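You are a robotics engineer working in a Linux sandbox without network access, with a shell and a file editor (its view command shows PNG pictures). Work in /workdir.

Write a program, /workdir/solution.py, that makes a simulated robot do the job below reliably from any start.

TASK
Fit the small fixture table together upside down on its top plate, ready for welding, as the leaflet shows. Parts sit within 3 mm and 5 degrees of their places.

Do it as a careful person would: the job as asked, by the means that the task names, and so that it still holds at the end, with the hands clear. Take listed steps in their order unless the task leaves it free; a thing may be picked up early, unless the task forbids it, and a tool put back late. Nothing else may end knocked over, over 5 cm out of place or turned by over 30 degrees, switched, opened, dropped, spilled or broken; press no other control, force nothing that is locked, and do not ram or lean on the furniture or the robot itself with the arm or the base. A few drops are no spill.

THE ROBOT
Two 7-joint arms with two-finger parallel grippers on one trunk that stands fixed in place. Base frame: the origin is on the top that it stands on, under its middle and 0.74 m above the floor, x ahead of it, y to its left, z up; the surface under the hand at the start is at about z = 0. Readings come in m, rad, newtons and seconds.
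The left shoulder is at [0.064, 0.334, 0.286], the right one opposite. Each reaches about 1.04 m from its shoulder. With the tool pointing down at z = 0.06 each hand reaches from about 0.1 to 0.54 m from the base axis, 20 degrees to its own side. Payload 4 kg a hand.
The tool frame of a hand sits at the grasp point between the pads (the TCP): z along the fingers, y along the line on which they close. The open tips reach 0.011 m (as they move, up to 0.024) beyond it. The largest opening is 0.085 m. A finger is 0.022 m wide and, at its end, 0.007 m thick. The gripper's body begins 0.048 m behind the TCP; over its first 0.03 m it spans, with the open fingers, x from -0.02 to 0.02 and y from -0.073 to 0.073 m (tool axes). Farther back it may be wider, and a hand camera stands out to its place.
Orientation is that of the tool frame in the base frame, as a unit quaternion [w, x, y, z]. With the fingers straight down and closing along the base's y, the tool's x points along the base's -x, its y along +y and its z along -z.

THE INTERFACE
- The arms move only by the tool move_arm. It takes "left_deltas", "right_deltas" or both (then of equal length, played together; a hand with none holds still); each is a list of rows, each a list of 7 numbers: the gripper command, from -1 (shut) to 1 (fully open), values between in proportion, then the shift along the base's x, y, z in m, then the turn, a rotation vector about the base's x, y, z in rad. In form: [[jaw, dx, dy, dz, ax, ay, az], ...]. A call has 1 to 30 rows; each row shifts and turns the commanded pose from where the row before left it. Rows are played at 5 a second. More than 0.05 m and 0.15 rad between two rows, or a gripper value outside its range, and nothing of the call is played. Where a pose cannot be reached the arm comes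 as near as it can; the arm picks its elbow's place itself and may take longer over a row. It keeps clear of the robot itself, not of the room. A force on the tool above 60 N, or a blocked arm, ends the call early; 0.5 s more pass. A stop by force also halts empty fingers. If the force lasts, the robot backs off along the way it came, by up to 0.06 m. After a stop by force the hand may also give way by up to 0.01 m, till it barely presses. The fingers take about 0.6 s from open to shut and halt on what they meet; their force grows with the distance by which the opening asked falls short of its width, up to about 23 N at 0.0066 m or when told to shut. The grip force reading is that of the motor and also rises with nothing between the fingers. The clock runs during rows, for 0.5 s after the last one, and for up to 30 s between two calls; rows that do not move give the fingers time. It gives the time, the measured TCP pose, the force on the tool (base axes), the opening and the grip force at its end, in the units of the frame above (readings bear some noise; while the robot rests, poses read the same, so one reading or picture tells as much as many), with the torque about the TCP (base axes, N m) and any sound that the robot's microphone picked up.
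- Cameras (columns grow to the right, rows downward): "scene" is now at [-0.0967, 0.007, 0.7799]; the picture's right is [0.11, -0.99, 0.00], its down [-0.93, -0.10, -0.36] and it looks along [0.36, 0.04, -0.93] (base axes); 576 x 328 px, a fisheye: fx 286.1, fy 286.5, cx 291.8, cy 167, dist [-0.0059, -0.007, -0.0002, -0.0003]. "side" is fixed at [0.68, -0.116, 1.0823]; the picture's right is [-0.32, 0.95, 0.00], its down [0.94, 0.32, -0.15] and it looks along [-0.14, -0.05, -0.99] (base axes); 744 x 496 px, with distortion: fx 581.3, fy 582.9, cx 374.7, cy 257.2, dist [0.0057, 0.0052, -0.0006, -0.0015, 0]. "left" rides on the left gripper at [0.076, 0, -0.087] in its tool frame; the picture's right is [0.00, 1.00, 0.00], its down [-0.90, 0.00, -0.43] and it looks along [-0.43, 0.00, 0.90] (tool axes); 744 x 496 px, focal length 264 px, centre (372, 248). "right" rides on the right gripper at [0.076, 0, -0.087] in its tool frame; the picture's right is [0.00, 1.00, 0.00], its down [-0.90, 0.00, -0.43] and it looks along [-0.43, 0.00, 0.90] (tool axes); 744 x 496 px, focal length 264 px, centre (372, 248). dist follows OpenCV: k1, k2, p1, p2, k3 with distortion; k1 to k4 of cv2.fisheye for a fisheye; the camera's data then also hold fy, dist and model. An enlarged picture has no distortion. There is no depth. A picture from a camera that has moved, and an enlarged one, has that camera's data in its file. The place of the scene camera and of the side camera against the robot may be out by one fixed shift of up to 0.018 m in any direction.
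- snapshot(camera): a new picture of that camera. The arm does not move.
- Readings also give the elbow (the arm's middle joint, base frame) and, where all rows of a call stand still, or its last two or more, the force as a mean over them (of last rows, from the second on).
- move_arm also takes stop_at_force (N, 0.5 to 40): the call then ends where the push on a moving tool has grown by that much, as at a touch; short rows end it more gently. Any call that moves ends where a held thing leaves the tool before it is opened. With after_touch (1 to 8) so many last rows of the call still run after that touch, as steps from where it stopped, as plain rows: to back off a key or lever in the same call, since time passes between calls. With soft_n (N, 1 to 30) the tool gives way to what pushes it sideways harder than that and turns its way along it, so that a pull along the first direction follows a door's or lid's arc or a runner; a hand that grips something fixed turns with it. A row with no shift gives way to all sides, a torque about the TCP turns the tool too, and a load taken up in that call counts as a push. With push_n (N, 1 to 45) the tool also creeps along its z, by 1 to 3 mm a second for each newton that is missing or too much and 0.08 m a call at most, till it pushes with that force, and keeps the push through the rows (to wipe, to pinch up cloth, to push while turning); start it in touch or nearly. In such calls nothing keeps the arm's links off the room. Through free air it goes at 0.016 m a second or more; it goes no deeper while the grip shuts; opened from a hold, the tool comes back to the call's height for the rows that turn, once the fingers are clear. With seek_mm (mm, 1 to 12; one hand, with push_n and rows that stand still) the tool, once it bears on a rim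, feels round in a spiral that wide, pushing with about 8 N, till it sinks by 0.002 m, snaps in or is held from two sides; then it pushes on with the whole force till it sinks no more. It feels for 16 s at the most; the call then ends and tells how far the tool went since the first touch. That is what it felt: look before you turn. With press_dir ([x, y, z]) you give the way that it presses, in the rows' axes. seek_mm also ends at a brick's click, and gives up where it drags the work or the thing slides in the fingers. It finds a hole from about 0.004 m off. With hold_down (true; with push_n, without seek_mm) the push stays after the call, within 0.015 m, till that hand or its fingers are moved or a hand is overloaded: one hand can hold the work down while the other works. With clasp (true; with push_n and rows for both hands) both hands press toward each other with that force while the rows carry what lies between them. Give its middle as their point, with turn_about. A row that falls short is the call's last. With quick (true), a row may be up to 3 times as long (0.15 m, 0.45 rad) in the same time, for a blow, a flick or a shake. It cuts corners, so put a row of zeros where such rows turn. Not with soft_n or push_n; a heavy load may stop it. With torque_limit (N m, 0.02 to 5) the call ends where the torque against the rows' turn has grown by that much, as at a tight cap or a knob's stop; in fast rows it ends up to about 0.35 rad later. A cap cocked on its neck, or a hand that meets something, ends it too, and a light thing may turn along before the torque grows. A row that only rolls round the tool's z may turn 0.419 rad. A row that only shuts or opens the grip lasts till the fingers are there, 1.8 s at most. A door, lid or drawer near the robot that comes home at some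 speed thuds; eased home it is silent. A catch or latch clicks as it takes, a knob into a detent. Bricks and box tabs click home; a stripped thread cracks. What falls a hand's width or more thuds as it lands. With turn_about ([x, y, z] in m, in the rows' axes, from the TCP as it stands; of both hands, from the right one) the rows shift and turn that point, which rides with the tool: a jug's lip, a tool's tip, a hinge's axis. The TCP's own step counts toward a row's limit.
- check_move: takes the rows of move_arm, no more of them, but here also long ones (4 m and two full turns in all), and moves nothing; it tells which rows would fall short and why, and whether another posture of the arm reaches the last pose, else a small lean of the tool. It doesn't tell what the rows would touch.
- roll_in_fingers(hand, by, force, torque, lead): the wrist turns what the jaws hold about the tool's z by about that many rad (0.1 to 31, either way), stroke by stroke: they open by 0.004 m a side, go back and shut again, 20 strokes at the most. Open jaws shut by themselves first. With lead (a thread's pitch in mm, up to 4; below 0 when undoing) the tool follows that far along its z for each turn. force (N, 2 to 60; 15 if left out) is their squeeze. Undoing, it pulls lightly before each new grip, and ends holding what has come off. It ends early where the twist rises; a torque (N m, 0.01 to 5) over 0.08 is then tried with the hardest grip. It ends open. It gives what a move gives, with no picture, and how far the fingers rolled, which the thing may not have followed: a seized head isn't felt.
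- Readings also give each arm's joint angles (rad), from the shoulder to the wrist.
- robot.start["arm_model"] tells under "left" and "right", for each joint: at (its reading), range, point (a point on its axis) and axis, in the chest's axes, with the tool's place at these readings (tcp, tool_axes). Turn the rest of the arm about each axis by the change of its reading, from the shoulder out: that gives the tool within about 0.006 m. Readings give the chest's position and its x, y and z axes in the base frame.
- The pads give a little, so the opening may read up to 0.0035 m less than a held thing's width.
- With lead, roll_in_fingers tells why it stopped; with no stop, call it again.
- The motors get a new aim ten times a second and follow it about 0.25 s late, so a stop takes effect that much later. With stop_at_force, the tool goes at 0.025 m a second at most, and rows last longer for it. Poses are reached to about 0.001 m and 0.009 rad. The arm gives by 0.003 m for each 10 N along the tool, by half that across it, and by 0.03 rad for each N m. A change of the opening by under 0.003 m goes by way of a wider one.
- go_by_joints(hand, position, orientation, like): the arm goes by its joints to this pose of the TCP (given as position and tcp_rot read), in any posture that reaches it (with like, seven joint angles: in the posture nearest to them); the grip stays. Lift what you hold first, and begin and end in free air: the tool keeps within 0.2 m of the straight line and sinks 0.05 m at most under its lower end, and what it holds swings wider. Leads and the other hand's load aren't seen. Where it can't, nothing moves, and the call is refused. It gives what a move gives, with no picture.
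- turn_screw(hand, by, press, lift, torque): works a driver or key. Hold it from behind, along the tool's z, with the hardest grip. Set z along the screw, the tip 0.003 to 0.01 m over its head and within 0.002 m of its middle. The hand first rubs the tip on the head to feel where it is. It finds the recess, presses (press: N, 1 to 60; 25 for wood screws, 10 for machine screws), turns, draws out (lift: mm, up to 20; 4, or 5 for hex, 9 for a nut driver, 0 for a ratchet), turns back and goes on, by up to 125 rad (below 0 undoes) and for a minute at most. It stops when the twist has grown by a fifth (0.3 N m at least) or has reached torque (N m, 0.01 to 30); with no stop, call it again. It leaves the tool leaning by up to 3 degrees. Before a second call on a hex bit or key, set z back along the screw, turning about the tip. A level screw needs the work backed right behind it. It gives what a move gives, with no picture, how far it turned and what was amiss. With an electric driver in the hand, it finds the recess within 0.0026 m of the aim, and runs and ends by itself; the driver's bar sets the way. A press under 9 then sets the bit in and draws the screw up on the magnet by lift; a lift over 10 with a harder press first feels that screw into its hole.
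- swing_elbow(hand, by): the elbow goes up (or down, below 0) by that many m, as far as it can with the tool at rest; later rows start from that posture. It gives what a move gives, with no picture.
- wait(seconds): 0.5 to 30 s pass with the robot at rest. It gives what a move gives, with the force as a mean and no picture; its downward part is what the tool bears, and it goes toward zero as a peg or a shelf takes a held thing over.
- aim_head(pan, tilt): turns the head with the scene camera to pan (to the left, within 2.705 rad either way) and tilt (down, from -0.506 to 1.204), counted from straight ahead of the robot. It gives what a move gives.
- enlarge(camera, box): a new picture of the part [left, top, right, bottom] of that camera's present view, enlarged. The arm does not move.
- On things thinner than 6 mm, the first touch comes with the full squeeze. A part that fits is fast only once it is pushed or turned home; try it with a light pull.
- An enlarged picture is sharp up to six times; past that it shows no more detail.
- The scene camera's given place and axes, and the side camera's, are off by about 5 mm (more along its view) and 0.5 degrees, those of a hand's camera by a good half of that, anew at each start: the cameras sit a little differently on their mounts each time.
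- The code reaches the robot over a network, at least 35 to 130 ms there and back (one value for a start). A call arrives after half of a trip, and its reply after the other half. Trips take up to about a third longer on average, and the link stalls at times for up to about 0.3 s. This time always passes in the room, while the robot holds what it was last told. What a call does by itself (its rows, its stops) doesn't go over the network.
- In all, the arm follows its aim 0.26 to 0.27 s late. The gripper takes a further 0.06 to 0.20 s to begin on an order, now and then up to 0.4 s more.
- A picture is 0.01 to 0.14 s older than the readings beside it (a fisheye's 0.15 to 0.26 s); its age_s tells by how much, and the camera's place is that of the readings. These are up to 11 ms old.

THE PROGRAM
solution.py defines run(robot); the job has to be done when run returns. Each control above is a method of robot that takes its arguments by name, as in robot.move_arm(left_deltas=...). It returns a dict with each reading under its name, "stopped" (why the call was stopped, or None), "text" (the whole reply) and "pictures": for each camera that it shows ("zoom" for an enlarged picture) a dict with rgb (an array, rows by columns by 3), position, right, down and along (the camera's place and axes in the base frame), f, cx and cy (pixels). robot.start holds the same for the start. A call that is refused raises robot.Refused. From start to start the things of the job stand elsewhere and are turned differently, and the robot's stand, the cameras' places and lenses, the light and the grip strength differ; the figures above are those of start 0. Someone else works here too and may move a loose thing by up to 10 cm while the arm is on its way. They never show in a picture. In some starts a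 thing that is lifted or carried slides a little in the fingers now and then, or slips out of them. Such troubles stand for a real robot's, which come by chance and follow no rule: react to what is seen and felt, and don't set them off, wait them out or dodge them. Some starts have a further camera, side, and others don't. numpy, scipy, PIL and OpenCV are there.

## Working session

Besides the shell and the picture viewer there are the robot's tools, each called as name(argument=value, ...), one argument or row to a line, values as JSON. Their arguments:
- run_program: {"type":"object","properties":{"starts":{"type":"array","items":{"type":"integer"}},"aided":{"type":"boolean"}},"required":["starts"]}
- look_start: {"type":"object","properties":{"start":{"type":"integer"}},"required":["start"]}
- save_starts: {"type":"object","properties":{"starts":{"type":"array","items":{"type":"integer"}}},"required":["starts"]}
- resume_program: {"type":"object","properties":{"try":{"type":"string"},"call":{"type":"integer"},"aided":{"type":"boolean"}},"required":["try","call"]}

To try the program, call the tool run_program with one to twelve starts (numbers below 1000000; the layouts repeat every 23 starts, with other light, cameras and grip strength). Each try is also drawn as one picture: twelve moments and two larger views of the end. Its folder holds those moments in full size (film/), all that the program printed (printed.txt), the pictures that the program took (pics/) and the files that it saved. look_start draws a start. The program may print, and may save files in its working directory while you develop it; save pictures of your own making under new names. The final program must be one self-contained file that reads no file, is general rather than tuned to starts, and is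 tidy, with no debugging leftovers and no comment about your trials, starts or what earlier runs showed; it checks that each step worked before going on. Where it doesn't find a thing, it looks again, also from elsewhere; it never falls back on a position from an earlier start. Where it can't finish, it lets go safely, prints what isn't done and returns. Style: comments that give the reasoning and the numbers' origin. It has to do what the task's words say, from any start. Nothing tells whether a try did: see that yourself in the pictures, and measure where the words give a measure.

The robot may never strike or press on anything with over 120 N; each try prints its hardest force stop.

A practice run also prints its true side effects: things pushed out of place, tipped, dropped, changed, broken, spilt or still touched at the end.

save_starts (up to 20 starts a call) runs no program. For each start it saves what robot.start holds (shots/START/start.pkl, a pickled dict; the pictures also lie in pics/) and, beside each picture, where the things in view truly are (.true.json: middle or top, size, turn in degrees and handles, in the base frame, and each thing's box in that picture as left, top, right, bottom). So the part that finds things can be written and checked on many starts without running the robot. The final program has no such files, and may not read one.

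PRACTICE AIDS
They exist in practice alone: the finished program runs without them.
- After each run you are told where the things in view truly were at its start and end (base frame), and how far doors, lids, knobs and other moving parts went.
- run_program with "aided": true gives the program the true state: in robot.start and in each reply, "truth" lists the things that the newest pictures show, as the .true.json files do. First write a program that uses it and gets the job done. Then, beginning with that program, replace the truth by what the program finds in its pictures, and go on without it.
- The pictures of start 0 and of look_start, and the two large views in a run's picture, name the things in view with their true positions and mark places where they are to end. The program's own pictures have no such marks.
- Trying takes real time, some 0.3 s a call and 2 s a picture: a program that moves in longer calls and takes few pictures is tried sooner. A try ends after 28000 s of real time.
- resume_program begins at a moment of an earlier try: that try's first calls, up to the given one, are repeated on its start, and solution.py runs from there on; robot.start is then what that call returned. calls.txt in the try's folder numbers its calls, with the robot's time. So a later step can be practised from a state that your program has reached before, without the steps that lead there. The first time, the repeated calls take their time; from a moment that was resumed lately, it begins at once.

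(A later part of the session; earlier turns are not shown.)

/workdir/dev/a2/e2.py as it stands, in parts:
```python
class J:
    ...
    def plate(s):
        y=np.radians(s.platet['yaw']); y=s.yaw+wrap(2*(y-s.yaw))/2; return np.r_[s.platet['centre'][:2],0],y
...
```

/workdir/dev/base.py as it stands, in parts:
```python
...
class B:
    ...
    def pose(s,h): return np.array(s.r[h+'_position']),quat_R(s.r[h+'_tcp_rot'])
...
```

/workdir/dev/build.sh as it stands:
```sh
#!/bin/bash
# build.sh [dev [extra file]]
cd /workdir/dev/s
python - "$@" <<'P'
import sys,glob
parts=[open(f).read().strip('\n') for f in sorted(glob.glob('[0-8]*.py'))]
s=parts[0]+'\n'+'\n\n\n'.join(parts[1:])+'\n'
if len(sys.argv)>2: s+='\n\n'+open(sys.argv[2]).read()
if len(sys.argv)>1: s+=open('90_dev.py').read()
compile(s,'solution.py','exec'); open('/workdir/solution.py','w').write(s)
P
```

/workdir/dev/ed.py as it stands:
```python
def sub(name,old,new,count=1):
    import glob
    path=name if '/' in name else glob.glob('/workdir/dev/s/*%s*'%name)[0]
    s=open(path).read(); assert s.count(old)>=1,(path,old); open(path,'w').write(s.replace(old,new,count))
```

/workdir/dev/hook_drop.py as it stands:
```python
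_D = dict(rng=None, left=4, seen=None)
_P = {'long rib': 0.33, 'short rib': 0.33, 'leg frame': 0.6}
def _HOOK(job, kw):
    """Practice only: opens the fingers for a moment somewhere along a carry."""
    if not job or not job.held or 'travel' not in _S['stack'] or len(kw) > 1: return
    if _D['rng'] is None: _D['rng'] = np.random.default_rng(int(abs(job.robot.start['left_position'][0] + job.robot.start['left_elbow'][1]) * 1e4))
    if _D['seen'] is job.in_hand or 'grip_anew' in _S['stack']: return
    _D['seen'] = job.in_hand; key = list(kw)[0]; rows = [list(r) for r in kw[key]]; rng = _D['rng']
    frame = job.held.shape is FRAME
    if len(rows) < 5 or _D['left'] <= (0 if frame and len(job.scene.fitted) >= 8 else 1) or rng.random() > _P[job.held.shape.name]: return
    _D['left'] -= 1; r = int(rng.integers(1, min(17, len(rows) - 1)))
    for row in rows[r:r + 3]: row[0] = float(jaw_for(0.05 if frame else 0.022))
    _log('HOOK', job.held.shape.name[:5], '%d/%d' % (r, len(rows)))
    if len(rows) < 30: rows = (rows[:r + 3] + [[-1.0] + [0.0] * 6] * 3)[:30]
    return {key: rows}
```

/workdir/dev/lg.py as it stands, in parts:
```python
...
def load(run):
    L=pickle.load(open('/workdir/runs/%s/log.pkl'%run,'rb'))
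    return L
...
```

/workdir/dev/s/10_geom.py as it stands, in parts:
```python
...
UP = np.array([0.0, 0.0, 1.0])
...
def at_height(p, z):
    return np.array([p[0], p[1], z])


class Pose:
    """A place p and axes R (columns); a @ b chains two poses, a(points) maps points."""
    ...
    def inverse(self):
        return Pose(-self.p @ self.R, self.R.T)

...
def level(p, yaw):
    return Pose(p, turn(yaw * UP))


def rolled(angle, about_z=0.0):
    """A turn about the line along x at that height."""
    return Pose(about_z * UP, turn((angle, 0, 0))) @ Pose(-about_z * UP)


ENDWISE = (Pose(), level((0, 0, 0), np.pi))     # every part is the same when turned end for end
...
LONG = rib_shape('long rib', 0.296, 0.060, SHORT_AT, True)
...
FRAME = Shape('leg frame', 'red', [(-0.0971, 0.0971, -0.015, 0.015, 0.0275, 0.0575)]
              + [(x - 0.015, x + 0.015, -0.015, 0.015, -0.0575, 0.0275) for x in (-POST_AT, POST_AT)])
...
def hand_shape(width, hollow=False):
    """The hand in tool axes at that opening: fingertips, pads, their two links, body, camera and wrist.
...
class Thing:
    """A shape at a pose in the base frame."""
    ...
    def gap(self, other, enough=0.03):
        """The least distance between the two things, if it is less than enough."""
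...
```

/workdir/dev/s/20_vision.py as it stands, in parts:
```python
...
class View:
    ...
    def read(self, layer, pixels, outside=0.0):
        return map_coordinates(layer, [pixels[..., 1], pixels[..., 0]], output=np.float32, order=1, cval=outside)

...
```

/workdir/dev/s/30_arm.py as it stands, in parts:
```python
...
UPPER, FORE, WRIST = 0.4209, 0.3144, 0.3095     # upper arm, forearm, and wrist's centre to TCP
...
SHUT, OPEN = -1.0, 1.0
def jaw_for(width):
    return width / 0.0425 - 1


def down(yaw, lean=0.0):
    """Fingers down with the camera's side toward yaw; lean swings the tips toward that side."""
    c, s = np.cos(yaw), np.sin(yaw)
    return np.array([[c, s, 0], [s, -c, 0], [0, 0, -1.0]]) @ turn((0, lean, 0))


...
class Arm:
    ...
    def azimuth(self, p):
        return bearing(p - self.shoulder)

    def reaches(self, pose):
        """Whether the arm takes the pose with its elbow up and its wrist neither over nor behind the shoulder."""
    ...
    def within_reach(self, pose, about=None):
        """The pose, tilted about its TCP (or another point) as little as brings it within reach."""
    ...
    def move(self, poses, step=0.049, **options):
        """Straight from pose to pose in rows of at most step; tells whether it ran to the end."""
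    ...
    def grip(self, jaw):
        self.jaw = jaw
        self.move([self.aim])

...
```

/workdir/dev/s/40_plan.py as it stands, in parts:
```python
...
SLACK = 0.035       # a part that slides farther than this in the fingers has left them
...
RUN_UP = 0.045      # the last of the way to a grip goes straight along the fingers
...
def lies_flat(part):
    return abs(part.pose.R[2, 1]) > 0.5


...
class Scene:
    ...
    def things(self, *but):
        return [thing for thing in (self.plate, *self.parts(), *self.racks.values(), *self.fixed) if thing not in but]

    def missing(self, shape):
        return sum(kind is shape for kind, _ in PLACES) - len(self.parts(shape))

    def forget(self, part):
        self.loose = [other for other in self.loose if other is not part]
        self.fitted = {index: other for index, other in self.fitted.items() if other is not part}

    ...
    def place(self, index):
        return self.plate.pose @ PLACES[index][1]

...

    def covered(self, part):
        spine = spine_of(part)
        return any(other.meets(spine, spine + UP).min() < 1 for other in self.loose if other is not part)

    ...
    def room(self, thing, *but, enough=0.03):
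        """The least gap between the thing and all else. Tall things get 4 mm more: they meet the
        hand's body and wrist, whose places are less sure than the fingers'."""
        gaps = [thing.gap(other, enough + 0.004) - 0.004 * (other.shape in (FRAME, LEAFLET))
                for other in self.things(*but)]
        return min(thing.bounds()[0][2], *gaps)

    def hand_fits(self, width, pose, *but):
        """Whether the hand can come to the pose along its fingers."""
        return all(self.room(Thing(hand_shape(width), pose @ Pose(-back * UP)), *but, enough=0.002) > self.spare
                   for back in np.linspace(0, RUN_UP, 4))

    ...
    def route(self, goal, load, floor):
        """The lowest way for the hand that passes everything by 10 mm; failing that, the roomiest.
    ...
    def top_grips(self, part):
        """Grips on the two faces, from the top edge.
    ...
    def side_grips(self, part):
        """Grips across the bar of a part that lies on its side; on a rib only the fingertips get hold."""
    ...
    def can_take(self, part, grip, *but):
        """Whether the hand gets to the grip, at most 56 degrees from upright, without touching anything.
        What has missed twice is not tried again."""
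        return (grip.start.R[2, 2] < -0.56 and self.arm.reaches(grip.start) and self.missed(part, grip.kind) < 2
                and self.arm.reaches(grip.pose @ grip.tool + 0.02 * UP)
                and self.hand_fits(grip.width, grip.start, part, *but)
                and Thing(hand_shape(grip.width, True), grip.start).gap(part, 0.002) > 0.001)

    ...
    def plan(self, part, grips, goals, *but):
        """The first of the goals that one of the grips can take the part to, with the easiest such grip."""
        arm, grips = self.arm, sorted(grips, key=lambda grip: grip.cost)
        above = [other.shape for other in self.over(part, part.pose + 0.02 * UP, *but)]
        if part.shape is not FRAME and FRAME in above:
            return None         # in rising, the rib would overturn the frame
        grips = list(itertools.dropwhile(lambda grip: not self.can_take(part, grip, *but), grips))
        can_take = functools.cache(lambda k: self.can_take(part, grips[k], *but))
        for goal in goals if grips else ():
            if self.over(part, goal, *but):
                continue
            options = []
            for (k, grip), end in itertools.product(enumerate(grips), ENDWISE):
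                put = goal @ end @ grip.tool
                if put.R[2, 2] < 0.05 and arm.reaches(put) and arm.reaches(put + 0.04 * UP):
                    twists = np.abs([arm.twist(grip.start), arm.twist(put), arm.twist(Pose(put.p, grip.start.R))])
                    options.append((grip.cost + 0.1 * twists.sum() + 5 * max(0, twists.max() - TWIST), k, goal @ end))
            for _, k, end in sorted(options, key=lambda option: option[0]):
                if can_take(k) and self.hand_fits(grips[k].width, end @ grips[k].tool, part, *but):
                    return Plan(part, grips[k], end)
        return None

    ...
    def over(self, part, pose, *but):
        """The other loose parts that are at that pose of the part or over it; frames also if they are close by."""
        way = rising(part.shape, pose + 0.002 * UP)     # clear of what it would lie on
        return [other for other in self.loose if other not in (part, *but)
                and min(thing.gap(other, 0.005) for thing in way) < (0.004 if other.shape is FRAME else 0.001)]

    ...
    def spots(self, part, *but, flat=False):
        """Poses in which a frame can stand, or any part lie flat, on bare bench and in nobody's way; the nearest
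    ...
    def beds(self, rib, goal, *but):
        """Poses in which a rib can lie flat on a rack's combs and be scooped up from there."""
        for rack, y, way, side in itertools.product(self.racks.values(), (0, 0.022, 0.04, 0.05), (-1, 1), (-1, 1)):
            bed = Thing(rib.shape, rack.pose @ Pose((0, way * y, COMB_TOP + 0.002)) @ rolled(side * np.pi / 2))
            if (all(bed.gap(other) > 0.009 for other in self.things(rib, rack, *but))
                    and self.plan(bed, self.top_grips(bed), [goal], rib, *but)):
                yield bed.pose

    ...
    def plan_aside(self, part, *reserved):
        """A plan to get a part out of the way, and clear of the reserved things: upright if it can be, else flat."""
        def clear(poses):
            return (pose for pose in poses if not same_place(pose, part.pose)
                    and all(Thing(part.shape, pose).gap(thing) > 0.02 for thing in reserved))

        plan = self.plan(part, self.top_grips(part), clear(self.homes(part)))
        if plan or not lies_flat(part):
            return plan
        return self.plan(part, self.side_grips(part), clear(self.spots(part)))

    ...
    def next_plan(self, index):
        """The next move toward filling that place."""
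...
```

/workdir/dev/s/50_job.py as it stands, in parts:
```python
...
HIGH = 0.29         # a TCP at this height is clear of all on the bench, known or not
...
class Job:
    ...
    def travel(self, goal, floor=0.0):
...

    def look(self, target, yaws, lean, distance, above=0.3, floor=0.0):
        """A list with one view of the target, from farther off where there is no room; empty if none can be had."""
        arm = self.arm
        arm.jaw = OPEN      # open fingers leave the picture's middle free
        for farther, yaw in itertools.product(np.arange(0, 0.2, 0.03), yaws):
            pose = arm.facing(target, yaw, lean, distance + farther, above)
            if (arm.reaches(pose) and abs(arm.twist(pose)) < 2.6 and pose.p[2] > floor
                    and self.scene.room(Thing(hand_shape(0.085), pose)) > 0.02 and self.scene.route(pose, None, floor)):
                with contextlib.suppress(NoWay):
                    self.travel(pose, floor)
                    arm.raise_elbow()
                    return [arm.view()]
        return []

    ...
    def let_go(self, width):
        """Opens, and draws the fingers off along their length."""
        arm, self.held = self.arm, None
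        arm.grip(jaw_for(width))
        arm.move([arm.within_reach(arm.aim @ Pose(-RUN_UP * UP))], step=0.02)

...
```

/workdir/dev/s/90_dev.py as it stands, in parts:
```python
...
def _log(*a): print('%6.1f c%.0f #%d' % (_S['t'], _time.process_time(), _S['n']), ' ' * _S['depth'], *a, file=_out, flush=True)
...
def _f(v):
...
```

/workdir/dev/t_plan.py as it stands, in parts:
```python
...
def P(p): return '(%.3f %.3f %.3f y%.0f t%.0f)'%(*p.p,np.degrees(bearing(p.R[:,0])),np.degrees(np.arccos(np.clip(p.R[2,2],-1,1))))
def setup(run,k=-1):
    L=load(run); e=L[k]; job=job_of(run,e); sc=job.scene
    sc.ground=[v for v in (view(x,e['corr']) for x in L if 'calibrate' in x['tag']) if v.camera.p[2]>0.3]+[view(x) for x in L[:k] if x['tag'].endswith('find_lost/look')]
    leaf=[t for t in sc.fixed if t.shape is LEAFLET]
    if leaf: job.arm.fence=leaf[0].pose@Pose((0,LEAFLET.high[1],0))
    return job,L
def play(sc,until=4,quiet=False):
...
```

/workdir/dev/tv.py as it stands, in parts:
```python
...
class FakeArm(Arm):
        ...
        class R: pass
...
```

```bash
cd /workdir; for r in runs/0{2[0-9],3}*/; do [ -f $r/trace.txt ] && awk -v r=$(basename $r) '/> pick/ && /\[top/ && !/roll -?[0-9]\]/ && !/roll -?1[0-9]\]/ {l=$0; getline_done=1; pend=1; next} pend && (/< pick/ || /! pick/) {sub(/.*> pick/,"",l); res=$0; sub(/.*[<!] pick/,"",res); print r, l, "=>", substr(res,1,60); pend=0}' $r/trace.txt; done | cut -c1-200
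```

```text
020_start0  long rib@(0.6522 -0.4083 0.0204 y44.8 t90) [top cost 7.00 tool-tilt 50 roll -50] =>  True vs truth [ 2.  -6.4  5.8] yaw 0.0 tilt 49.5/50
020_start0  long rib@(0.6517 -0.4056 0.0201 y-135.1 t90) [top cost 7.00 tool-tilt 50 roll -50] =>  True vs truth [-0.2  7.8  7.2] yaw -0.4 tilt 49.7/49
020_start11  long rib@(0.7279 0.1732 0.0197 y-90.1 t90) [top cost 7.00 tool-tilt 50 roll 50] =>  True vs truth [-0.3 -7.8  7.5] yaw -0.9 tilt 49.4/50
020_start11  long rib@(0.7277 0.1751 0.0199 y90.1 t90) [top cost 7.00 tool-tilt 50 roll 50] =>  True vs truth [ 0.6 10.1  9.2] yaw -0.7 tilt 49.5/50
020_start2  long rib@(0.7152 0.1760 0.0194 y91.2 t90) [top cost 7.00 tool-tilt 50 roll 50] =>  Dropped() 
020_start2  long rib@(0.7342 0.1766 0.0197 y92.6 t90) [top cost 7.00 tool-tilt 50 roll 50] =>  True vs truth [ 0.  -9.9  8. ] yaw 0.8 tilt 50.0/50
020_start2  long rib@(0.7609 0.1788 0.0197 y78.8 t89) [top cost 7.00 tool-tilt 49 roll 49] =>  True vs truth [  2.2 -10.1   9.1] yaw -0.3 tilt 48.5/48
021_start10  short rib@(0.7507 0.1730 0.0200 y-89.8 t90) [top cost 7.00 tool-tilt 50 roll 50] =>  True vs truth [ 0.2 -6.1  5. ] yaw 0.1 tilt 49.9/50
021_start13  long rib@(0.7294 0.1768 0.0200 y-89.9 t90) [top cost 6.00 tool-tilt 56 roll 56] =>  True vs truth [ 0.2 -5.7  3.6] yaw -0.1 tilt 55.3/55
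021_start14  long rib@(0.7288 0.1760 0.0200 y-89.9 t90) [top cost 6.00 tool-tilt 56 roll 56] =>  True vs truth [-0.2 -7.1  4.6] yaw -0.0 tilt 55.6/56
021_start18  long rib@(0.7267 0.1740 0.0200 y89.6 t90) [top cost 6.00 tool-tilt 56 roll 56] =>  True vs truth [-0.8  6.3  4.4] yaw -0.1 tilt 55.5/56
021_start18  long rib@(0.8084 0.1775 0.0200 y94.0 t90) [top cost 6.00 tool-tilt 56 roll 56] =>  False None
021_start18  long rib@(0.8083 0.1774 0.0200 y94.0 t90) [top cost 6.00 tool-tilt 56 roll 56] =>  True vs truth [ -1.7 -16.7  11.4] yaw -9.8 tilt 55.5/56
021_start20  short rib@(0.5332 0.1351 0.0388 y89.8 t0) [top cost 5.00 tool-tilt 29 roll 29] =>  True vs truth [-0.6  0.9 -1.7] yaw -0.1 tilt 28.3/28
021_start23  long rib@(0.6580 -0.4157 0.0200 y30.8 t90) [top cost 7.00 tool-tilt 50 roll -50] =>  True vs truth [ -1.2 -11.2   8.6] yaw 0.8 tilt 50.1/50
021_start23  long rib@(0.6610 -0.4025 0.0200 y-134.8 t90) [top cost 7.00 tool-tilt 50 roll -50] =>  True vs truth [ 3.7 12.9 10.6] yaw 0.2 tilt 49.7/50
021_start9  long rib@(0.7614 0.1776 0.0200 y96.8 t90) [top cost 7.00 tool-tilt 50 roll 50] =>  True vs truth [-0.1  6.5  5.4] yaw -0.3 tilt 49.6/50
021_start9  long rib@(0.4593 0.2334 0.0270 y0.1 t24) [top cost 0.00 tool-tilt 24 roll 24] =>  False None
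021_start9  long rib@(0.7502 0.1762 0.0200 y90.3 t90) [top cost 7.00 tool-tilt 50 roll 50] =>  True vs truth [-0.5 -6.1  5.4] yaw 0.2 tilt 49.8/50
022_start13  long rib@(0.7291 0.1775 0.0200 y-89.8 t90) [top cost 6.00 tool-tilt 56 roll 56] =>  True vs truth [ 1.  -4.8  3.1] yaw 0.1 tilt 55.6/56
022_start18  long rib@(0.7265 0.1737 0.0200 y-90.0 t90) [top cost 6.00 tool-tilt 56 roll 56] =>  True vs truth [-0.1  7.1  4.7] yaw 0.0 tilt 55.6/56
022_start19  long rib@(0.7270 0.1746 0.0200 y-89.9 t90) [top cost 6.00 tool-tilt 56 roll 56] =>  True vs truth [-1.2 -7.5  4.9] yaw 0.3 tilt 55.6/56
022_start23  long rib@(0.6226 -0.3971 0.0200 y22.7 t90) [top cost 7.20 tool-tilt 50 roll -50] =>  True vs truth [ -1.  -13.2  10.5] yaw 0.5 tilt 49.9/50
022_start23  long rib@(0.6565 -0.4046 0.0200 y45.2 t90) [top cost 7.00 tool-tilt 50 roll -50] =>  True vs truth [-2.2 -5.8  5.5] yaw 0.2 tilt 49.7/50
022_start25  long rib@(0.7511 0.1758 0.0200 y-89.5 t90) [top cost 7.00 tool-tilt 50 roll 50] =>  True vs truth [-0.4 -4.4  3.5] yaw -0.4 tilt 49.9/50
022_start26  short rib@(0.7497 0.1749 0.0200 y90.0 t90) [top cost 7.00 tool-tilt 50 roll 50] =>  True vs truth [0.6 6.9 6.2] yaw -0.0 tilt 49.8/49
022_start26  short rib@(0.7507 0.1749 0.0200 y90.1 t90) [top cost 7.00 tool-tilt 50 roll 50] =>  True vs truth [-0.2 -6.3  4.8] yaw -0.0 tilt 49.8/50
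022_start29  long rib@(0.7522 0.1733 0.0200 y-89.8 t90) [top cost 7.00 tool-tilt 50 roll 50] =>  True vs truth [ 0.8 -4.9  5. ] yaw 0.0 tilt 49.8/50
022_start29  short rib@(0.7507 0.1718 0.0200 y90.1 t90) [top cost 7.00 tool-tilt 50 roll 50] =>  True vs truth [-0.4  6.6  5.7] yaw 0.2 tilt 49.8/50
022_start30  long rib@(0.2295 -0.0178 0.0200 y-45.0 t90) [top cost 7.20 tool-tilt 50 roll -50] =>  True vs truth [ 0.3 -6.4  6. ] yaw 0.4 tilt 49.7/50
022_start34  long rib@(0.7283 0.1731 0.0200 y-89.8 t90) [top cost 6.00 tool-tilt 56 roll 56] =>  True vs truth [-0.1 -9.4  6.1] yaw 0.2 tilt 55.6/55
026_start18  long rib@(0.4495 0.1524 0.0204 y1.0 t1) [top cost 5.60 tool-tilt 33 roll -28] =>  True vs truth [ 0.6  0.8 -1.3] yaw -0.2 tilt 28.1/28
026_start19  long rib@(0.7345 0.1768 0.0247 y90.0 t21) [top cost 0.00 tool-tilt 21 roll 21] =>  False None
027_start16  long rib@(0.7282 0.1741 0.0200 y-89.6 t90) [top cost 7.00 tool-tilt 50 roll 50] =>  True vs truth [ 0.4 14.1 12.4] yaw 0.3 tilt 49.6/48
027_start16  long rib@(0.7505 0.1741 0.0200 y-89.7 t90) [top cost 7.00 tool-tilt 50 roll 50] =>  True vs truth [ 0.3 -6.2  5.6] yaw 0.1 tilt 49.5/50
027_start18  long rib@(0.7504 0.1739 0.0200 y-89.9 t90) [top cost 7.00 tool-tilt 50 roll 50] =>  True vs truth [-1.2 -6.1  5.6] yaw 0.1 tilt 49.7/50
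027_start18  short rib@(0.7503 0.1750 0.0200 y89.9 t90) [top cost 7.00 tool-tilt 50 roll 50] =>  True vs truth [-0.3  6.1  6.2] yaw -0.0 tilt 49.8/50
027_start27  long rib@(0.7284 0.1732 0.0200 y-90.0 t90) [top cost 7.00 tool-tilt 50 roll 50] =>  True vs truth [-0.5 -9.4  7.9] yaw -0.0 tilt 49.7/50
027_start27  long rib@(0.7293 0.1765 0.0200 y90.1 t90) [top cost 7.00 tool-tilt 50 roll 50] =>  True vs truth [ 0.8 13.4 12.9] yaw -0.2 tilt 50.0/46
027_start27  long rib@(0.7507 0.1716 0.0600 y-90.1 t90) [top cost 6.40 tool-tilt 54 roll 49] =>  Dropped() 
027_start27  long rib@(0.7614 0.1660 0.0200 y90.8 t90) [top cost 7.00 tool-tilt 50 roll 50] =>  True vs truth [ -0.5 -10.6   8.6] yaw -0.1 tilt 49.7/50
027_start29  long rib@(0.7510 0.1747 0.0200 y-89.8 t90) [top cost 7.00 tool-tilt 50 roll 50] =>  True vs truth [ 0.1 -5.4  5.5] yaw 0.1 tilt 49.6/49
027_start29  short rib@(0.7512 0.1743 0.0200 y90.1 t90) [top cost 7.00 tool-tilt 50 roll 50] =>  True vs truth [0.  6.1 5. ] yaw 0.0 tilt 49.7/50
027_start31  long rib@(0.7493 0.1739 0.0200 y-90.2 t90) [top cost 7.00 tool-tilt 50 roll 50] =>  True vs truth [0.  7.3 5.6] yaw -0.2 tilt 49.8/50
027_start35  long rib@(0.7295 0.1753 0.0200 y89.8 t90) [top cost 7.00 tool-tilt 50 roll 50] =>  True vs truth [1.1 8.4 6.9] yaw 0.0 tilt 49.7/50
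027_start36  long rib@(0.7343 0.1686 0.0200 y83.5 t90) [top cost 7.00 tool-tilt 50 roll 50] =>  True vs truth [ -0.1 -12.6  11.3] yaw -0.4 tilt 49.5/49
027_start9  long rib@(0.7292 0.1761 0.0200 y90.2 t90) [top cost 7.00 tool-tilt 50 roll 50] =>  True vs truth [  0.4 -10.1   8.7] yaw -0.6 tilt 49.7/50
028_start39  long rib@(0.7486 0.1749 0.0200 y-90.0 t90) [top cost 7.00 tool-tilt 50 roll 50] =>  True 
028_start39  short rib@(0.7512 0.1751 0.0200 y-89.4 t90) [top cost 7.00 tool-tilt 50 roll 50] =>  True 
028_start42  long rib@(0.6685 0.1753 0.0200 y90.0 t90) [top cost 7.00 tool-tilt 50 roll 50] =>  True 
028_start42  long rib@(0.7294 0.1757 0.0200 y-89.9 t90) [top cost 7.00 tool-tilt 50 roll 50] =>  True 
028_start43  long rib@(0.7883 0.1778 0.0200 y88.0 t90) [top cost 7.00 tool-tilt 50 roll 50] =>  True 
029_start16  long rib@(0.7506 0.1728 0.0200 y-89.6 t90) [top cost 7.00 tool-tilt 50 roll 50] =>  True vs truth [-0.2 -6.6  5.4] yaw 0.1 tilt 49.8/50
029_start16  long rib@(0.7509 0.1750 0.0200 y-89.7 t90) [top cost 7.00 tool-tilt 50 roll 50] =>  True vs truth [-0.5 -6.1  5. ] yaw 0.2 tilt 49.8/50
029_start18  long rib@(0.7286 0.1745 0.0200 y89.8 t90) [top cost 7.00 tool-tilt 50 roll 50] =>  True vs truth [ 0.1 10.2  8.7] yaw 0.1 tilt 49.5/50
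029_start18  short rib@(0.7505 0.1743 0.0200 y89.8 t90) [top cost 7.00 tool-tilt 50 roll 50] =>  True vs truth [0.3 6.5 5.3] yaw -0.0 tilt 49.9/50
029_start27  long rib@(0.7283 0.1745 0.0200 y-89.9 t90) [top cost 7.00 tool-tilt 50 roll 50] =>  True vs truth [ -0.6 -11.9  10.5] yaw 0.2 tilt 50.0/49
029_start27  long rib@(0.7282 0.1695 0.0200 y92.3 t90) [top cost 7.00 tool-tilt 50 roll 50] =>  True vs truth [-0.1 -7.2  6.7] yaw -0.7 tilt 49.9/50
029_start27  long rib@(0.7269 0.1748 0.0200 y89.7 t90) [top cost 7.00 tool-tilt 50 roll 50] =>  True vs truth [ 0.5 12.  10.1] yaw -0.4 tilt 49.7/49
029_start29  long rib@(0.7498 0.1735 0.0200 y-90.1 t90) [top cost 7.00 tool-tilt 50 roll 50] =>  True vs truth [ 0.5 -4.7  4.7] yaw -0.9 tilt 49.8/50
029_start29  short rib@(0.7506 0.1747 0.0200 y-90.0 t90) [top cost 7.00 tool-tilt 50 roll 50] =>  True vs truth [ 1.9 -6.   5.5] yaw -0.1 tilt 49.8/50
029_start34  long rib@(0.7300 0.1776 0.0200 y89.9 t90) [top cost 7.00 tool-tilt 50 roll 50] =>  True vs truth [ 0.5 11.7 10.5] yaw 0.0 tilt 49.6/49
029_start9  long rib@(0.4508 0.1579 0.0269 y130.5 t95) [top cost 7.20 tool-tilt 54 roll -54] =>  True vs truth [0.4 9.5 7. ] yaw 1.5 tilt 54.7/55
029_start9  long rib@(0.7502 0.1745 0.0200 y-89.9 t90) [top cost 7.00 tool-tilt 50 roll 50] =>  True vs truth [-0.1 -6.8  5.3] yaw 0.3 tilt 49.8/50
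032_start9  short rib@(0.7497 0.1745 0.0200 y-90.6 t90) [top cost 7.00 tool-tilt 50 roll 50] =>  True vs truth [-0.8 -6.7  5.7] yaw -0.0 tilt 49.6/50
033_start0  short rib@(0.5738 -0.3041 0.0202 y44.8 t0) [top cost 5.00 tool-tilt 28 roll 28] =>  True vs truth [1.1 0.2 1.2] yaw 0.1 tilt 28.1/28
033_start7  long rib@(0.1992 -0.0594 0.0200 y135.6 t90) [top cost 7.00 tool-tilt 50 roll -50] =>  True vs truth [ -0.6 -13.5  11.2] yaw 0.6 tilt 49.9/49
033_start7  long rib@(0.2290 -0.0165 0.0200 y-44.8 t90) [top cost 7.00 tool-tilt 50 roll -50] =>  True vs truth [ 0.3 -4.6  4.4] yaw 0.9 tilt 49.6/49
033_start7  long rib@(0.3790 0.2579 0.0202 y45.0 t26) [top cost 4.40 tool-tilt 26 roll 26] =>  True vs truth [-0.   0.2  0.1] yaw -0.2 tilt 25.4/25
033_start7  long rib@(0.2304 -0.0152 0.0200 y-44.8 t90) [top cost 7.00 tool-tilt 50 roll -50] =>  True vs truth [-0.3  7.9  7.1] yaw -0.3 tilt 49.9/50
036_start0  long rib@(0.6503 -0.4130 0.0200 y-134.6 t90) [top cost 7.00 tool-tilt 50 roll -50] =>  True vs truth [-0.9  5.5  4.6] yaw 0.2 tilt 49.6/49
037_start1  long rib@(0.7268 0.1771 0.0200 y89.8 t90) [top cost 7.00 tool-tilt 50 roll 50] =>  True vs truth [0.5 7.3 6. ] yaw -0.9 tilt 49.6/50
037_start1  long rib@(0.7239 0.1582 0.0200 y91.5 t90) [top cost 7.00 tool-tilt 50 roll 50] =>  True vs truth [ 0.8 10.   8.1] yaw 0.4 tilt 49.7/50
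037_start1  long rib@(0.7510 0.1753 0.0200 y90.1 t90) [top cost 7.00 tool-tilt 50 roll 50] =>  True vs truth [-0.3 -6.5  5.4] yaw -0.0 tilt 49.8/50
037_start12  long rib@(0.7298 0.1734 0.0200 y-90.2 t90) [top cost 7.00 tool-tilt 50 roll 50] =>  True vs truth [-0.2 -9.3  7.8] yaw -0.2 tilt 49.7/50
037_start16  long rib@(0.7286 0.1749 0.0200 y-89.6 t90) [top cost 7.00 tool-tilt 50 roll 50] =>  True vs truth [0.4 9.2 7.6] yaw -0.6 tilt 49.7/50
037_start16  long rib@(0.7291 0.1765 0.0200 y89.6 t90) [top cost 7.00 tool-tilt 50 roll 50] =>  True vs truth [-0.2 13.2 11.2] yaw 0.6 tilt 49.8/50
037_start16  long rib@(0.7286 0.1755 0.0200 y-90.1 t90) [top cost 7.00 tool-tilt 50 roll 50] =>  Dropped() 
037_start16  long rib@(0.7512 0.1764 0.0200 y90.0 t90) [top cost 7.00 tool-tilt 50 roll 50] =>  True vs truth [-0.6 -0.3  0.2] yaw 0.0 tilt 49.8/49
037_start19  long rib@(0.7287 0.1752 0.0200 y-89.7 t90) [top cost 7.00 tool-tilt 50 roll 50] =>  True vs truth [-1.1 -9.3  8.1] yaw 0.3 tilt 49.8/50
037_start19  long rib@(0.7498 0.1780 0.0200 y90.1 t90) [top cost 7.00 tool-tilt 50 roll 50] =>  True vs truth [-1.   6.3  5.7] yaw 0.2 tilt 49.6/50
037_start23  short rib@(0.6581 -0.4037 0.0200 y-134.8 t90) [top cost 7.00 tool-tilt 50 roll -50] =>  True vs truth [1.8 6.1 4.8] yaw 0.0 tilt 49.8/50
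037_start30  short rib@(0.6380 0.4381 0.0200 y135.3 t90) [top cost 7.00 tool-tilt 50 roll 50] =>  True vs truth [-0.4 11.6  9.7] yaw 0.3 tilt 49.4/50
037_start31  long rib@(0.8105 0.1758 0.0200 y90.2 t90) [top cost 7.00 tool-tilt 50 roll 50] =>  Dropped() 
037_start31  long rib@(0.8319 0.1767 0.0200 y94.4 t90) [top cost 7.00 tool-tilt 50 roll 50] =>  Dropped() 
037_start5  long rib@(0.7484 0.1739 0.0200 y-89.8 t90) [top cost 7.00 tool-tilt 50 roll 50] =>  True vs truth [-0.2 -6.9  6.6] yaw 0.3 tilt 49.8/50
```

```bash
cd /workdir; grep "HOOK\|! advance\|< next_plan\|< pick\|< note\|< add_fallen\|plan_for" runs/037_start1/trace.txt | sed 's/  */ /g' | cut -d' ' -f4- | cut -c1-190 | tail -32; python dev/showz.py 037_start1 0.77 0.17 2 >/dev/null 2>&1; cat dev/showz.py | head -20
```

```text
#223 < note long rib@(0.7496 0.1475 0.0200 y90.4 t90) loose
#223 < add_fallen long rib@(0.7496 0.1475 0.0200 y90.4 t90) cpu 13.3
#223 < next_plan PLAN long rib@(0.7728 0.1754 0.0234 y90.0 t0) [top cost 4.90 tool-tilt 3 roll 3] goal (0.4502 0.1914 0.0208 y0.0 t0) cpu 1.0
#236 < pick True vs truth [-1.2 -0.1 -0.7] yaw 0.3 tilt 2.7/3
#270 < next_plan PLAN long rib@(0.7491 0.1476 0.0200 y90.4 t90) [side cost 0.00 tool-tilt 0 roll -90] goal (0.7499 0.1753 0.0200 y90.0 t90) cpu 0.1
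#284 < pick True vs truth [ 1.3 -0.7 -0.3] yaw 0.6 tilt 90.2/90
#286 ! advance Dropped() [([0.817, 0.175, 0.024], -90.0, 0), ([0.45, 0.191, 0.021], 0.0, 0), ([0.45, 0.079, 0.021], 0.0, 0), ([0.748, 0.148, 0.02], 100.0, 90)]
#299 < note long rib@(0.7478 0.1485 0.0200 y99.6 t90) loose
#299 < add_fallen long rib@(0.7478 0.1485 0.0200 y99.6 t90) cpu 16.4
#299 < next_plan PLAN long rib@(0.7478 0.1485 0.0200 y99.6 t90) [side cost 0.00 tool-tilt 0 roll -90] goal (0.7499 0.1753 0.0200 y90.0 t90) cpu 0.1
#313 < pick True vs truth [-0.3 -0.1 -0.1] yaw -0.5 tilt 90.0/90
#318 < next_plan PLAN long rib@(0.7499 0.1753 0.0200 y90.0 t90) [top cost 7.00 tool-tilt 50 roll 50] goal (0.4497 0.0431 0.0208 y0.0 t0) cpu 0.1
#335 < pick True vs truth [-0.3 -6.5 5.4] yaw -0.0 tilt 49.8/50
#337 ! advance Dropped() [([0.817, 0.175, 0.024], -90.0, 0), ([0.45, 0.191, 0.021], 0.0, 0), ([0.45, 0.079, 0.021], 0.0, 0), ([0.789, 0.162, 0.02], -88.0, 90)]
#351 < note long rib@(0.7894 0.1619 0.0200 y91.6 t90) loose
#351 < add_fallen long rib@(0.7894 0.1619 0.0200 y91.6 t90) cpu 13.0
#351 < next_plan PLAN long rib@(0.8188 0.1752 0.0236 y90.0 t4) [top cost 10.00 tool-tilt 19 roll 8] goal (0.4497 0.0431 0.0208 y-0.0 t0) cpu 0.4
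#364 < pick True vs truth [-0.6 0.4 -0.3] yaw -0.2 tilt 7.3/8
#366 ! advance Dropped() [([0.79, 0.173, 0.024], -90.0, 90), ([0.45, 0.191, 0.021], 0.0, 0), ([0.45, 0.079, 0.021], 0.0, 0), ([0.787, 0.162, 0.02], -89.0, 90)]
#387 < note long rib@(0.7903 0.1731 0.0240 y90.3 t90) loose
#387 < add_fallen long rib@(0.7903 0.1731 0.0240 y90.3 t90) cpu 23.1
#387 < next_plan None cpu 2.8
#408 < note long rib@(0.7902 0.1732 0.0240 y90.3 t90) loose
#408 < add_fallen long rib@(0.7902 0.1732 0.0240 y90.3 t90) cpu 24.6
#408 < next_plan None cpu 2.8
#440 < note long rib@(0.7902 0.1730 0.0240 y90.3 t90) loose
#440 < add_fallen long rib@(0.7902 0.1730 0.0240 y90.3 t90) cpu 15.9
#448 < note long rib@(0.7870 0.1619 0.0206 y90.9 t91) loose
#448 < next_plan None cpu 2.8
#538 < note long rib@(0.4501 0.0848 0.0207 y0.0 t17) loose
#538 < add_fallen long rib@(0.4501 0.0848 0.0207 y0.0 t17) cpu 18.9
#538 ! plan_for GiveUp('no long rib is found that can be gripped') 
exec(open('/workdir/dev/tv.py').read())
# showz.py RUN x y n n ...: crops round a point of the pictures taken just before call n, with what was believed after
run=sys.argv[1]; L=load(run); c=np.array([float(sys.argv[2]),float(sys.argv[3]),0.02]); rows=[]
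for n in map(int,sys.argv[4:]):
    k=max(i for i,e in enumerate(L) if e['n']<=n); T=known(L[min(k+1,len(L)-1)]); row=[]
    for e in L[k-1:k+1]:
        v=view(e); im=draw(v,[t for t in T if t.shape is not LEAFLET],T,2); u,w=np.int32(v.project(c)*2); im=cv2.copyMakeBorder(im,400,400,400,400,0)[w+200:w+600,u:u+800].copy()
        cv2.putText(im,'#%d'%e['n'],(5,20),0,0.6,(0,255,255),2); row.append(im)
    rows.append(np.hstack(row))
cv2.imwrite('/tmp/o.png',np.vstack(rows))
```

```bash
cd /workdir; cat > /tmp/t1.py <<'E'
exec(open('/workdir/dev/t_plan.py').read().split("if __name__")[0])
L=load('037_start1'); 
for n in (387,448):
    k=min(i for i,e in enumerate(L) if e['n']>n)
    job,L=setup('037_start1',k); sc=job.scene
    print([(p.shape.name[:2],P(p.pose)) for p in sc.loose if p.shape is LONG],sorted(sc.fitted),sc.missing(LONG))
    goal=sc.place(0)
    for part in [p for p in sc.loose if p.shape is LONG]:
        gs=[g for g in sc.side_grips(part) if sc.can_take(part,g)]
        print(P(part.pose),'covered',sc.covered(part),'side',len(gs),'top',sum(sc.can_take(part,g) for g in sc.top_grips(part)),'beds',[P(b) for b in sc.beds(part,goal)],'over',len(sc.over(part,goal)))
        print('  reach',sum(sc.arm.reaches(g.start) for g in sc.side_grips(part)),'fits',sum(sc.hand_fits(g.width,g.start,part) for g in sc.side_grips(part)))
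print([(t['centre'],t['yaw'],t['tilt']) for t in L[k]['truth'] if t['name']=='long rib'])
E
OMP_NUM_THREADS=1 timeout 500 python /tmp/t1.py
```

```text
[('lo', '(0.789 0.162 0.020 y92 t90)')] [0, 1] 1
(0.789 0.162 0.020 y92 t90) covered False side 108 top 0 beds [] over 0
  reach 112 fits 420
[('lo', '(0.787 0.162 0.021 y91 t91)')] [0, 1] 1
(0.787 0.162 0.021 y91 t91) covered False side 108 top 0 beds [] over 0
  reach 108 fits 420
[([0.79, 0.173, 0.024], -90.0, 90), ([0.45, 0.191, 0.021], 0.0, 0), ([0.45, 0.079, 0.021], 0.0, 0), ([0.787, 0.162, 0.02], -89.0, 90)]
```

```bash
cd /workdir; cat > /tmp/t1.py <<'E'
exec(open('/workdir/dev/t_plan.py').read().split("if __name__")[0])
L=load('037_start1'); 
k=min(i for i,e in enumerate(L) if e['n']>387)
job,L=setup('037_start1',k); sc=job.scene
low=[p for p in sc.loose if p.shape is LONG][0]
top=Thing(LONG,level((0.7902,0.1731,0.024),np.radians(90.3))@rolled(np.pi/2*np.sign(low.pose.R[2,1]))); sc.loose.append(top)
print(low.pose.R[:,2],top.pose.R[:,2])
goal=sc.place(2)
for part in (low,top):
    gs=[g for g in sc.side_grips(part) if sc.can_take(part,g)]
    print(P(part.pose),'covered',sc.covered(part),'side',len(gs),'top',sum(sc.can_take(part,g) for g in sc.top_grips(part)),'beds',[P(b) for b in sc.beds(part,goal)],'over',len(sc.over(part,goal)))
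    print('  reach',sum(sc.arm.reaches(g.start) for g in sc.side_grips(part)),'fits',sum(sc.hand_fits(g.width,g.start,part) for g in sc.side_grips(part)))
    print('  spots',[P(s) for s in itertools.islice(sc.spots(part),2)])
play(sc,4)
E
OMP_NUM_THREADS=1 timeout 500 python /tmp/t1.py
```

```text
[1.   0.03 0.  ] [1.   0.01 0.  ]
(0.789 0.162 0.020 y92 t90) covered True side 0 top 0 beds ['(0.728 0.175 0.020 y90 t90)'] over 0
  reach 112 fits 0
  spots ['(0.450 0.135 0.007 y0 t90)', '(0.744 0.357 0.002 y-180 t90)']
(0.790 0.173 0.024 y90 t90) covered False side 0 top 0 beds ['(0.728 0.175 0.020 y90 t90)'] over 0
  reach 128 fits 12
  spots ['(0.450 0.135 0.007 y0 t90)']
  NO PLAN 2 cpu 2.5
```

```bash
cd /workdir; grep -B2 -A2 "route None" runs/033_start7/trace.txt | sed 's/  */ /g' | cut -c1-150 | uniq -f5 | head -24
```

```text
 307.5 c82 #200 > both_sides (-0.0490 -0.0266 0.0250 y10.5 t0) 0.15
 307.5 c82 #200 < look NO VIEW [-0.049 -0.027 0.025] -1.39 -4.53 -0.20 0.27
 307.5 c84 #200 < route None cpu 1.8
 307.5 c85 #200 < route None cpu 1.6
 307.5 c87 #200 < route None cpu 1.3
 307.5 c89 #200 < route None cpu 1.2
 307.5 c89 #200 < look NO VIEW [-0.049 -0.027 0.025] -1.39 -4.53 0.50 0.27
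 307.5 c94 #200 < lie_of 0.31 long rib@(-0.0490 -0.0158 0.0479 y7.5 t19) vs truth [197.3 90.2 45.9] yaw 57.5 tilt 19.2/90 cpu 4.7
--
 369.9 c119 #216 > both_sides (-0.0490 -0.0266 0.0250 y10.5 t0) 0.15
 369.9 c119 #216 < look NO VIEW [-0.049 -0.027 0.025] -1.39 -4.53 -0.20 0.27
 369.9 c120 #216 < route None cpu 1.0
 369.9 c124 #216 < look NO VIEW [-0.049 -0.027 0.025] -1.39 -4.53 0.50 0.27
 369.9 c127 #216 < lie_of 0.31 long rib@(-0.0490 -0.0158 0.0479 y7.5 t19) vs truth [197.3 90.2 45.9] yaw 57.5 tilt 19.2/90 cpu 3.6
```

```bash
cd /workdir; cp -r dev/s dev/s_old9; cat > /tmp/tstd.py <<'E'
exec(open('/workdir/dev/t_plan.py').read().split("if __name__")[0])
for run in ('036_start0','036_start7','036_start3','036_start22'):
    L=load(run); k=min(i for i,e in enumerate(L) if 'inspect' in e['tag'])
    job,L=setup(run,k); sc=job.scene; out=[]
    for n in range(14):
        idx=min(set(range(11))-set(sc.fitted))
        if idx>=10: break
        pl=sc.next_plan(idx); part=pl.part; fit_=np.linalg.norm(pl.goal.p-sc.place(idx).p)<0.001
        out.append('%.1f%s'%(pl.grip.cost,'' if fit_ else 'a')); sc.forget(part); part.pose=pl.goal
        if fit_: sc.fitted[idx]=part
        else: sc.loose.append(part)
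    print(run,*out)
E
OMP_NUM_THREADS=1 timeout 280 python /tmp/tstd.py
python - <<'E'
exec(open('/workdir/dev/ed.py').read())
sub('plan',"""                if put.R[2, 2] < 0.05 and arm.reaches(put) and arm.reaches(put + 0.04 * UP):
""","""                if put.R[2, 2] < 0.05 and all(map(arm.reaches, (put, put + 0.04 * UP, put @ Pose(-0.04 * UP)))):
""")
sub('plan',"""    def covered(self, part):
""","""    def at_brink(self, rib):
        \"\"\"Whether a flat rib's foot is within 20 mm, which a scoop may push it, of the end of a rack's combs.\"\"\"
        return any(abs(rack.pose.inverse()(rib.pose((0, 0, -0.036)))[1]) > rack.shape.high[1]
                   and rack.gap(rib, 0.003) < 0.003 for rack in self.racks.values())

    def covered(self, part):
""")
sub('plan',"""        if plan or not lies_flat(part):
            return None if blocking else plan
        if not any(self.can_take""","""        if plan and part.shape is not FRAME and lies_flat(part) and self.at_brink(part):
            plan = self.plan(part, self.side_grips(part), self.beds(part, goal, *but), *but) or plan
        if plan or not lies_flat(part):
            return None if blocking else plan
        if not any(self.can_take""")
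sub('plan',"""            if (all(bed.gap(other) > 0.009 for other in self.things(rib, rack, *but))
""","""            if (all(bed.gap(other) > 0.009 for other in self.things(rib, rack, *but)) and not self.at_brink(bed)
""")
sub('job',"""    def look(self, target, yaws, lean, distance, above=0.3, floor=0.0):
""","""    def cornered(self):
        \"\"\"Whether no straight way leads even to over the plate, as when the wrist is close by the robot's post.\"\"\"
        middle = self.scene.plate.pose.p
        return not self.scene.route(Pose(at_height(middle, HIGH), down(self.arm.azimuth(middle))), None, 0)

    def look(self, target, yaws, lean, distance, above=0.3, floor=0.0):
""")
sub('job',"""                    and self.scene.room(Thing(hand_shape(0.085), pose)) > 0.02 and self.scene.route(pose, None, floor)):
""","""                    and self.scene.room(Thing(hand_shape(0.085), pose)) > 0.02
                    and (self.scene.route(pose, None, floor) or self.cornered())):
""")
E
OMP_NUM_THREADS=1 timeout 280 python /tmp/tstd.py
```

```text
036_start0 0.0 0.0 0.0 0.0 0.0 0.0 0.0 0.0 0.0 0.0
036_start7 0.0 0.0 0.0 0.0 0.0 0.0 0.0 0.0 0.0 0.0
036_start3 0.0a 0.0 0.0 0.5 2.2 0.1 1.1 0.5 0.5 0.0 0.0
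036_start22 0.4a 0.0 0.0 0.5 2.1 0.2 0.5 0.9 0.4 0.0 0.0
036_start0 0.0 0.0 0.0 0.0 0.0 0.0 0.0 0.0 0.0 0.0
036_start7 0.0 0.0 0.0 0.0 0.0 0.0 0.0 0.0 0.0 0.0
036_start3 0.0a 0.0 0.0 0.5 2.2 0.1 1.1 0.5 0.5 0.0 0.0
036_start22 0.4a 0.0 0.0 0.5 2.1 0.2 0.5 0.9 0.4 0.0 0.0
```

```bash
cd /workdir; cat > /tmp/t31.py <<'E'
exec(open('/workdir/dev/t_plan.py').read().split("if __name__")[0])
L=load('037_start31'); k=min(i for i,e in enumerate(L) if e['n']>165 and 'inspect' in e['tag'])
job,L=setup('037_start31',k); sc=job.scene
print([(P(p.pose),sc.at_brink(p)) for p in sc.loose if p.shape is LONG]); play(sc,4)
job,L=setup('036_start0',-1); sc=job.scene; arm=job.arm
k=min((8,9),key=lambda i:np.linalg.norm(sc.place(i).p-[0.3314,-0.1378,0.06])); fr=sc.fitted.pop(k); sc.loose.append(fr)
fr.pose=level((0.2794,-0.0603,0.0470),np.radians(62.3))@rolled(np.radians(-105))
pl=sc.next_plan(k); put=pl.goal@pl.grip.tool; fr.pose=pl.goal
arm.aim=arm.pose=arm.within_reach(put@Pose(-RUN_UP*UP)); arm.opening=0.051; arm.jaw=OPEN
print(P(pl.goal),pl.grip.cost,'wrist',arm.aim((0,0,-WRIST)),'cornered',job.cornered())
E
OMP_NUM_THREADS=1 timeout 280 python /tmp/t31.py
```

```text
[('(0.811 0.176 0.020 y90 t90)', True)]
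   3 long rib (0.811 0.176 0.020 y90 t90) side cost 2.0 -> (0.750 0.175 0.020 y-90 t90) cpu 0.2
   3 long rib (0.750 0.175 0.020 y-90 t90) top cost 7.0 -> PLACE cpu 0.0
(0.354 0.075 0.058 y-15 t0) 1.2000000000000002 wrist [ 0.33 -0.29  0.1 ] cornered False
```

```bash
cd /workdir; cp dev/hook_drop.py dev/hook_corner.py; cat >> dev/hook_corner.py <<'E'
_assemble = Job.assemble
def assemble(self):
    if abs(self.robot.start['left_position'][0] - 0.536) < 0.002 and abs(self.robot.start['left_position'][1] + 0.0873) < 0.002:
        _D['left'] = 0
        sc = self.scene
        fr = Thing(FRAME, level((0.2794, -0.0603, 0.0470), np.radians(62.3)) @ rolled(np.radians(-105)))
        for g in sc.side_grips(fr):
            for end in ENDWISE:
                put = level((0.2193, -0.0902, 0.0575), np.radians(-104.8)) @ end @ g.tool
                if abs(g.cost - 1.6) < 0.01 and np.linalg.norm(put.p - (0.204, -0.112, 0.100)) < 0.003 and self.arm.reaches(put) and _D['seen'] is None:
                    _D['seen'] = 1
                    _log('CORNER', _f(put), sc.hand_fits(0.051, put))
                    if sc.hand_fits(0.051, put):
                        self.arm.jaw = jaw_for(0.03); self.travel(put + SLACK * UP); self.arm.move([put], step=0.005); self.let_go(0.051)
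    _assemble(self)
Job.assemble = assemble
E
dev/build.sh dev /workdir/dev/hook_corner.py
```

```text
(no output)
```

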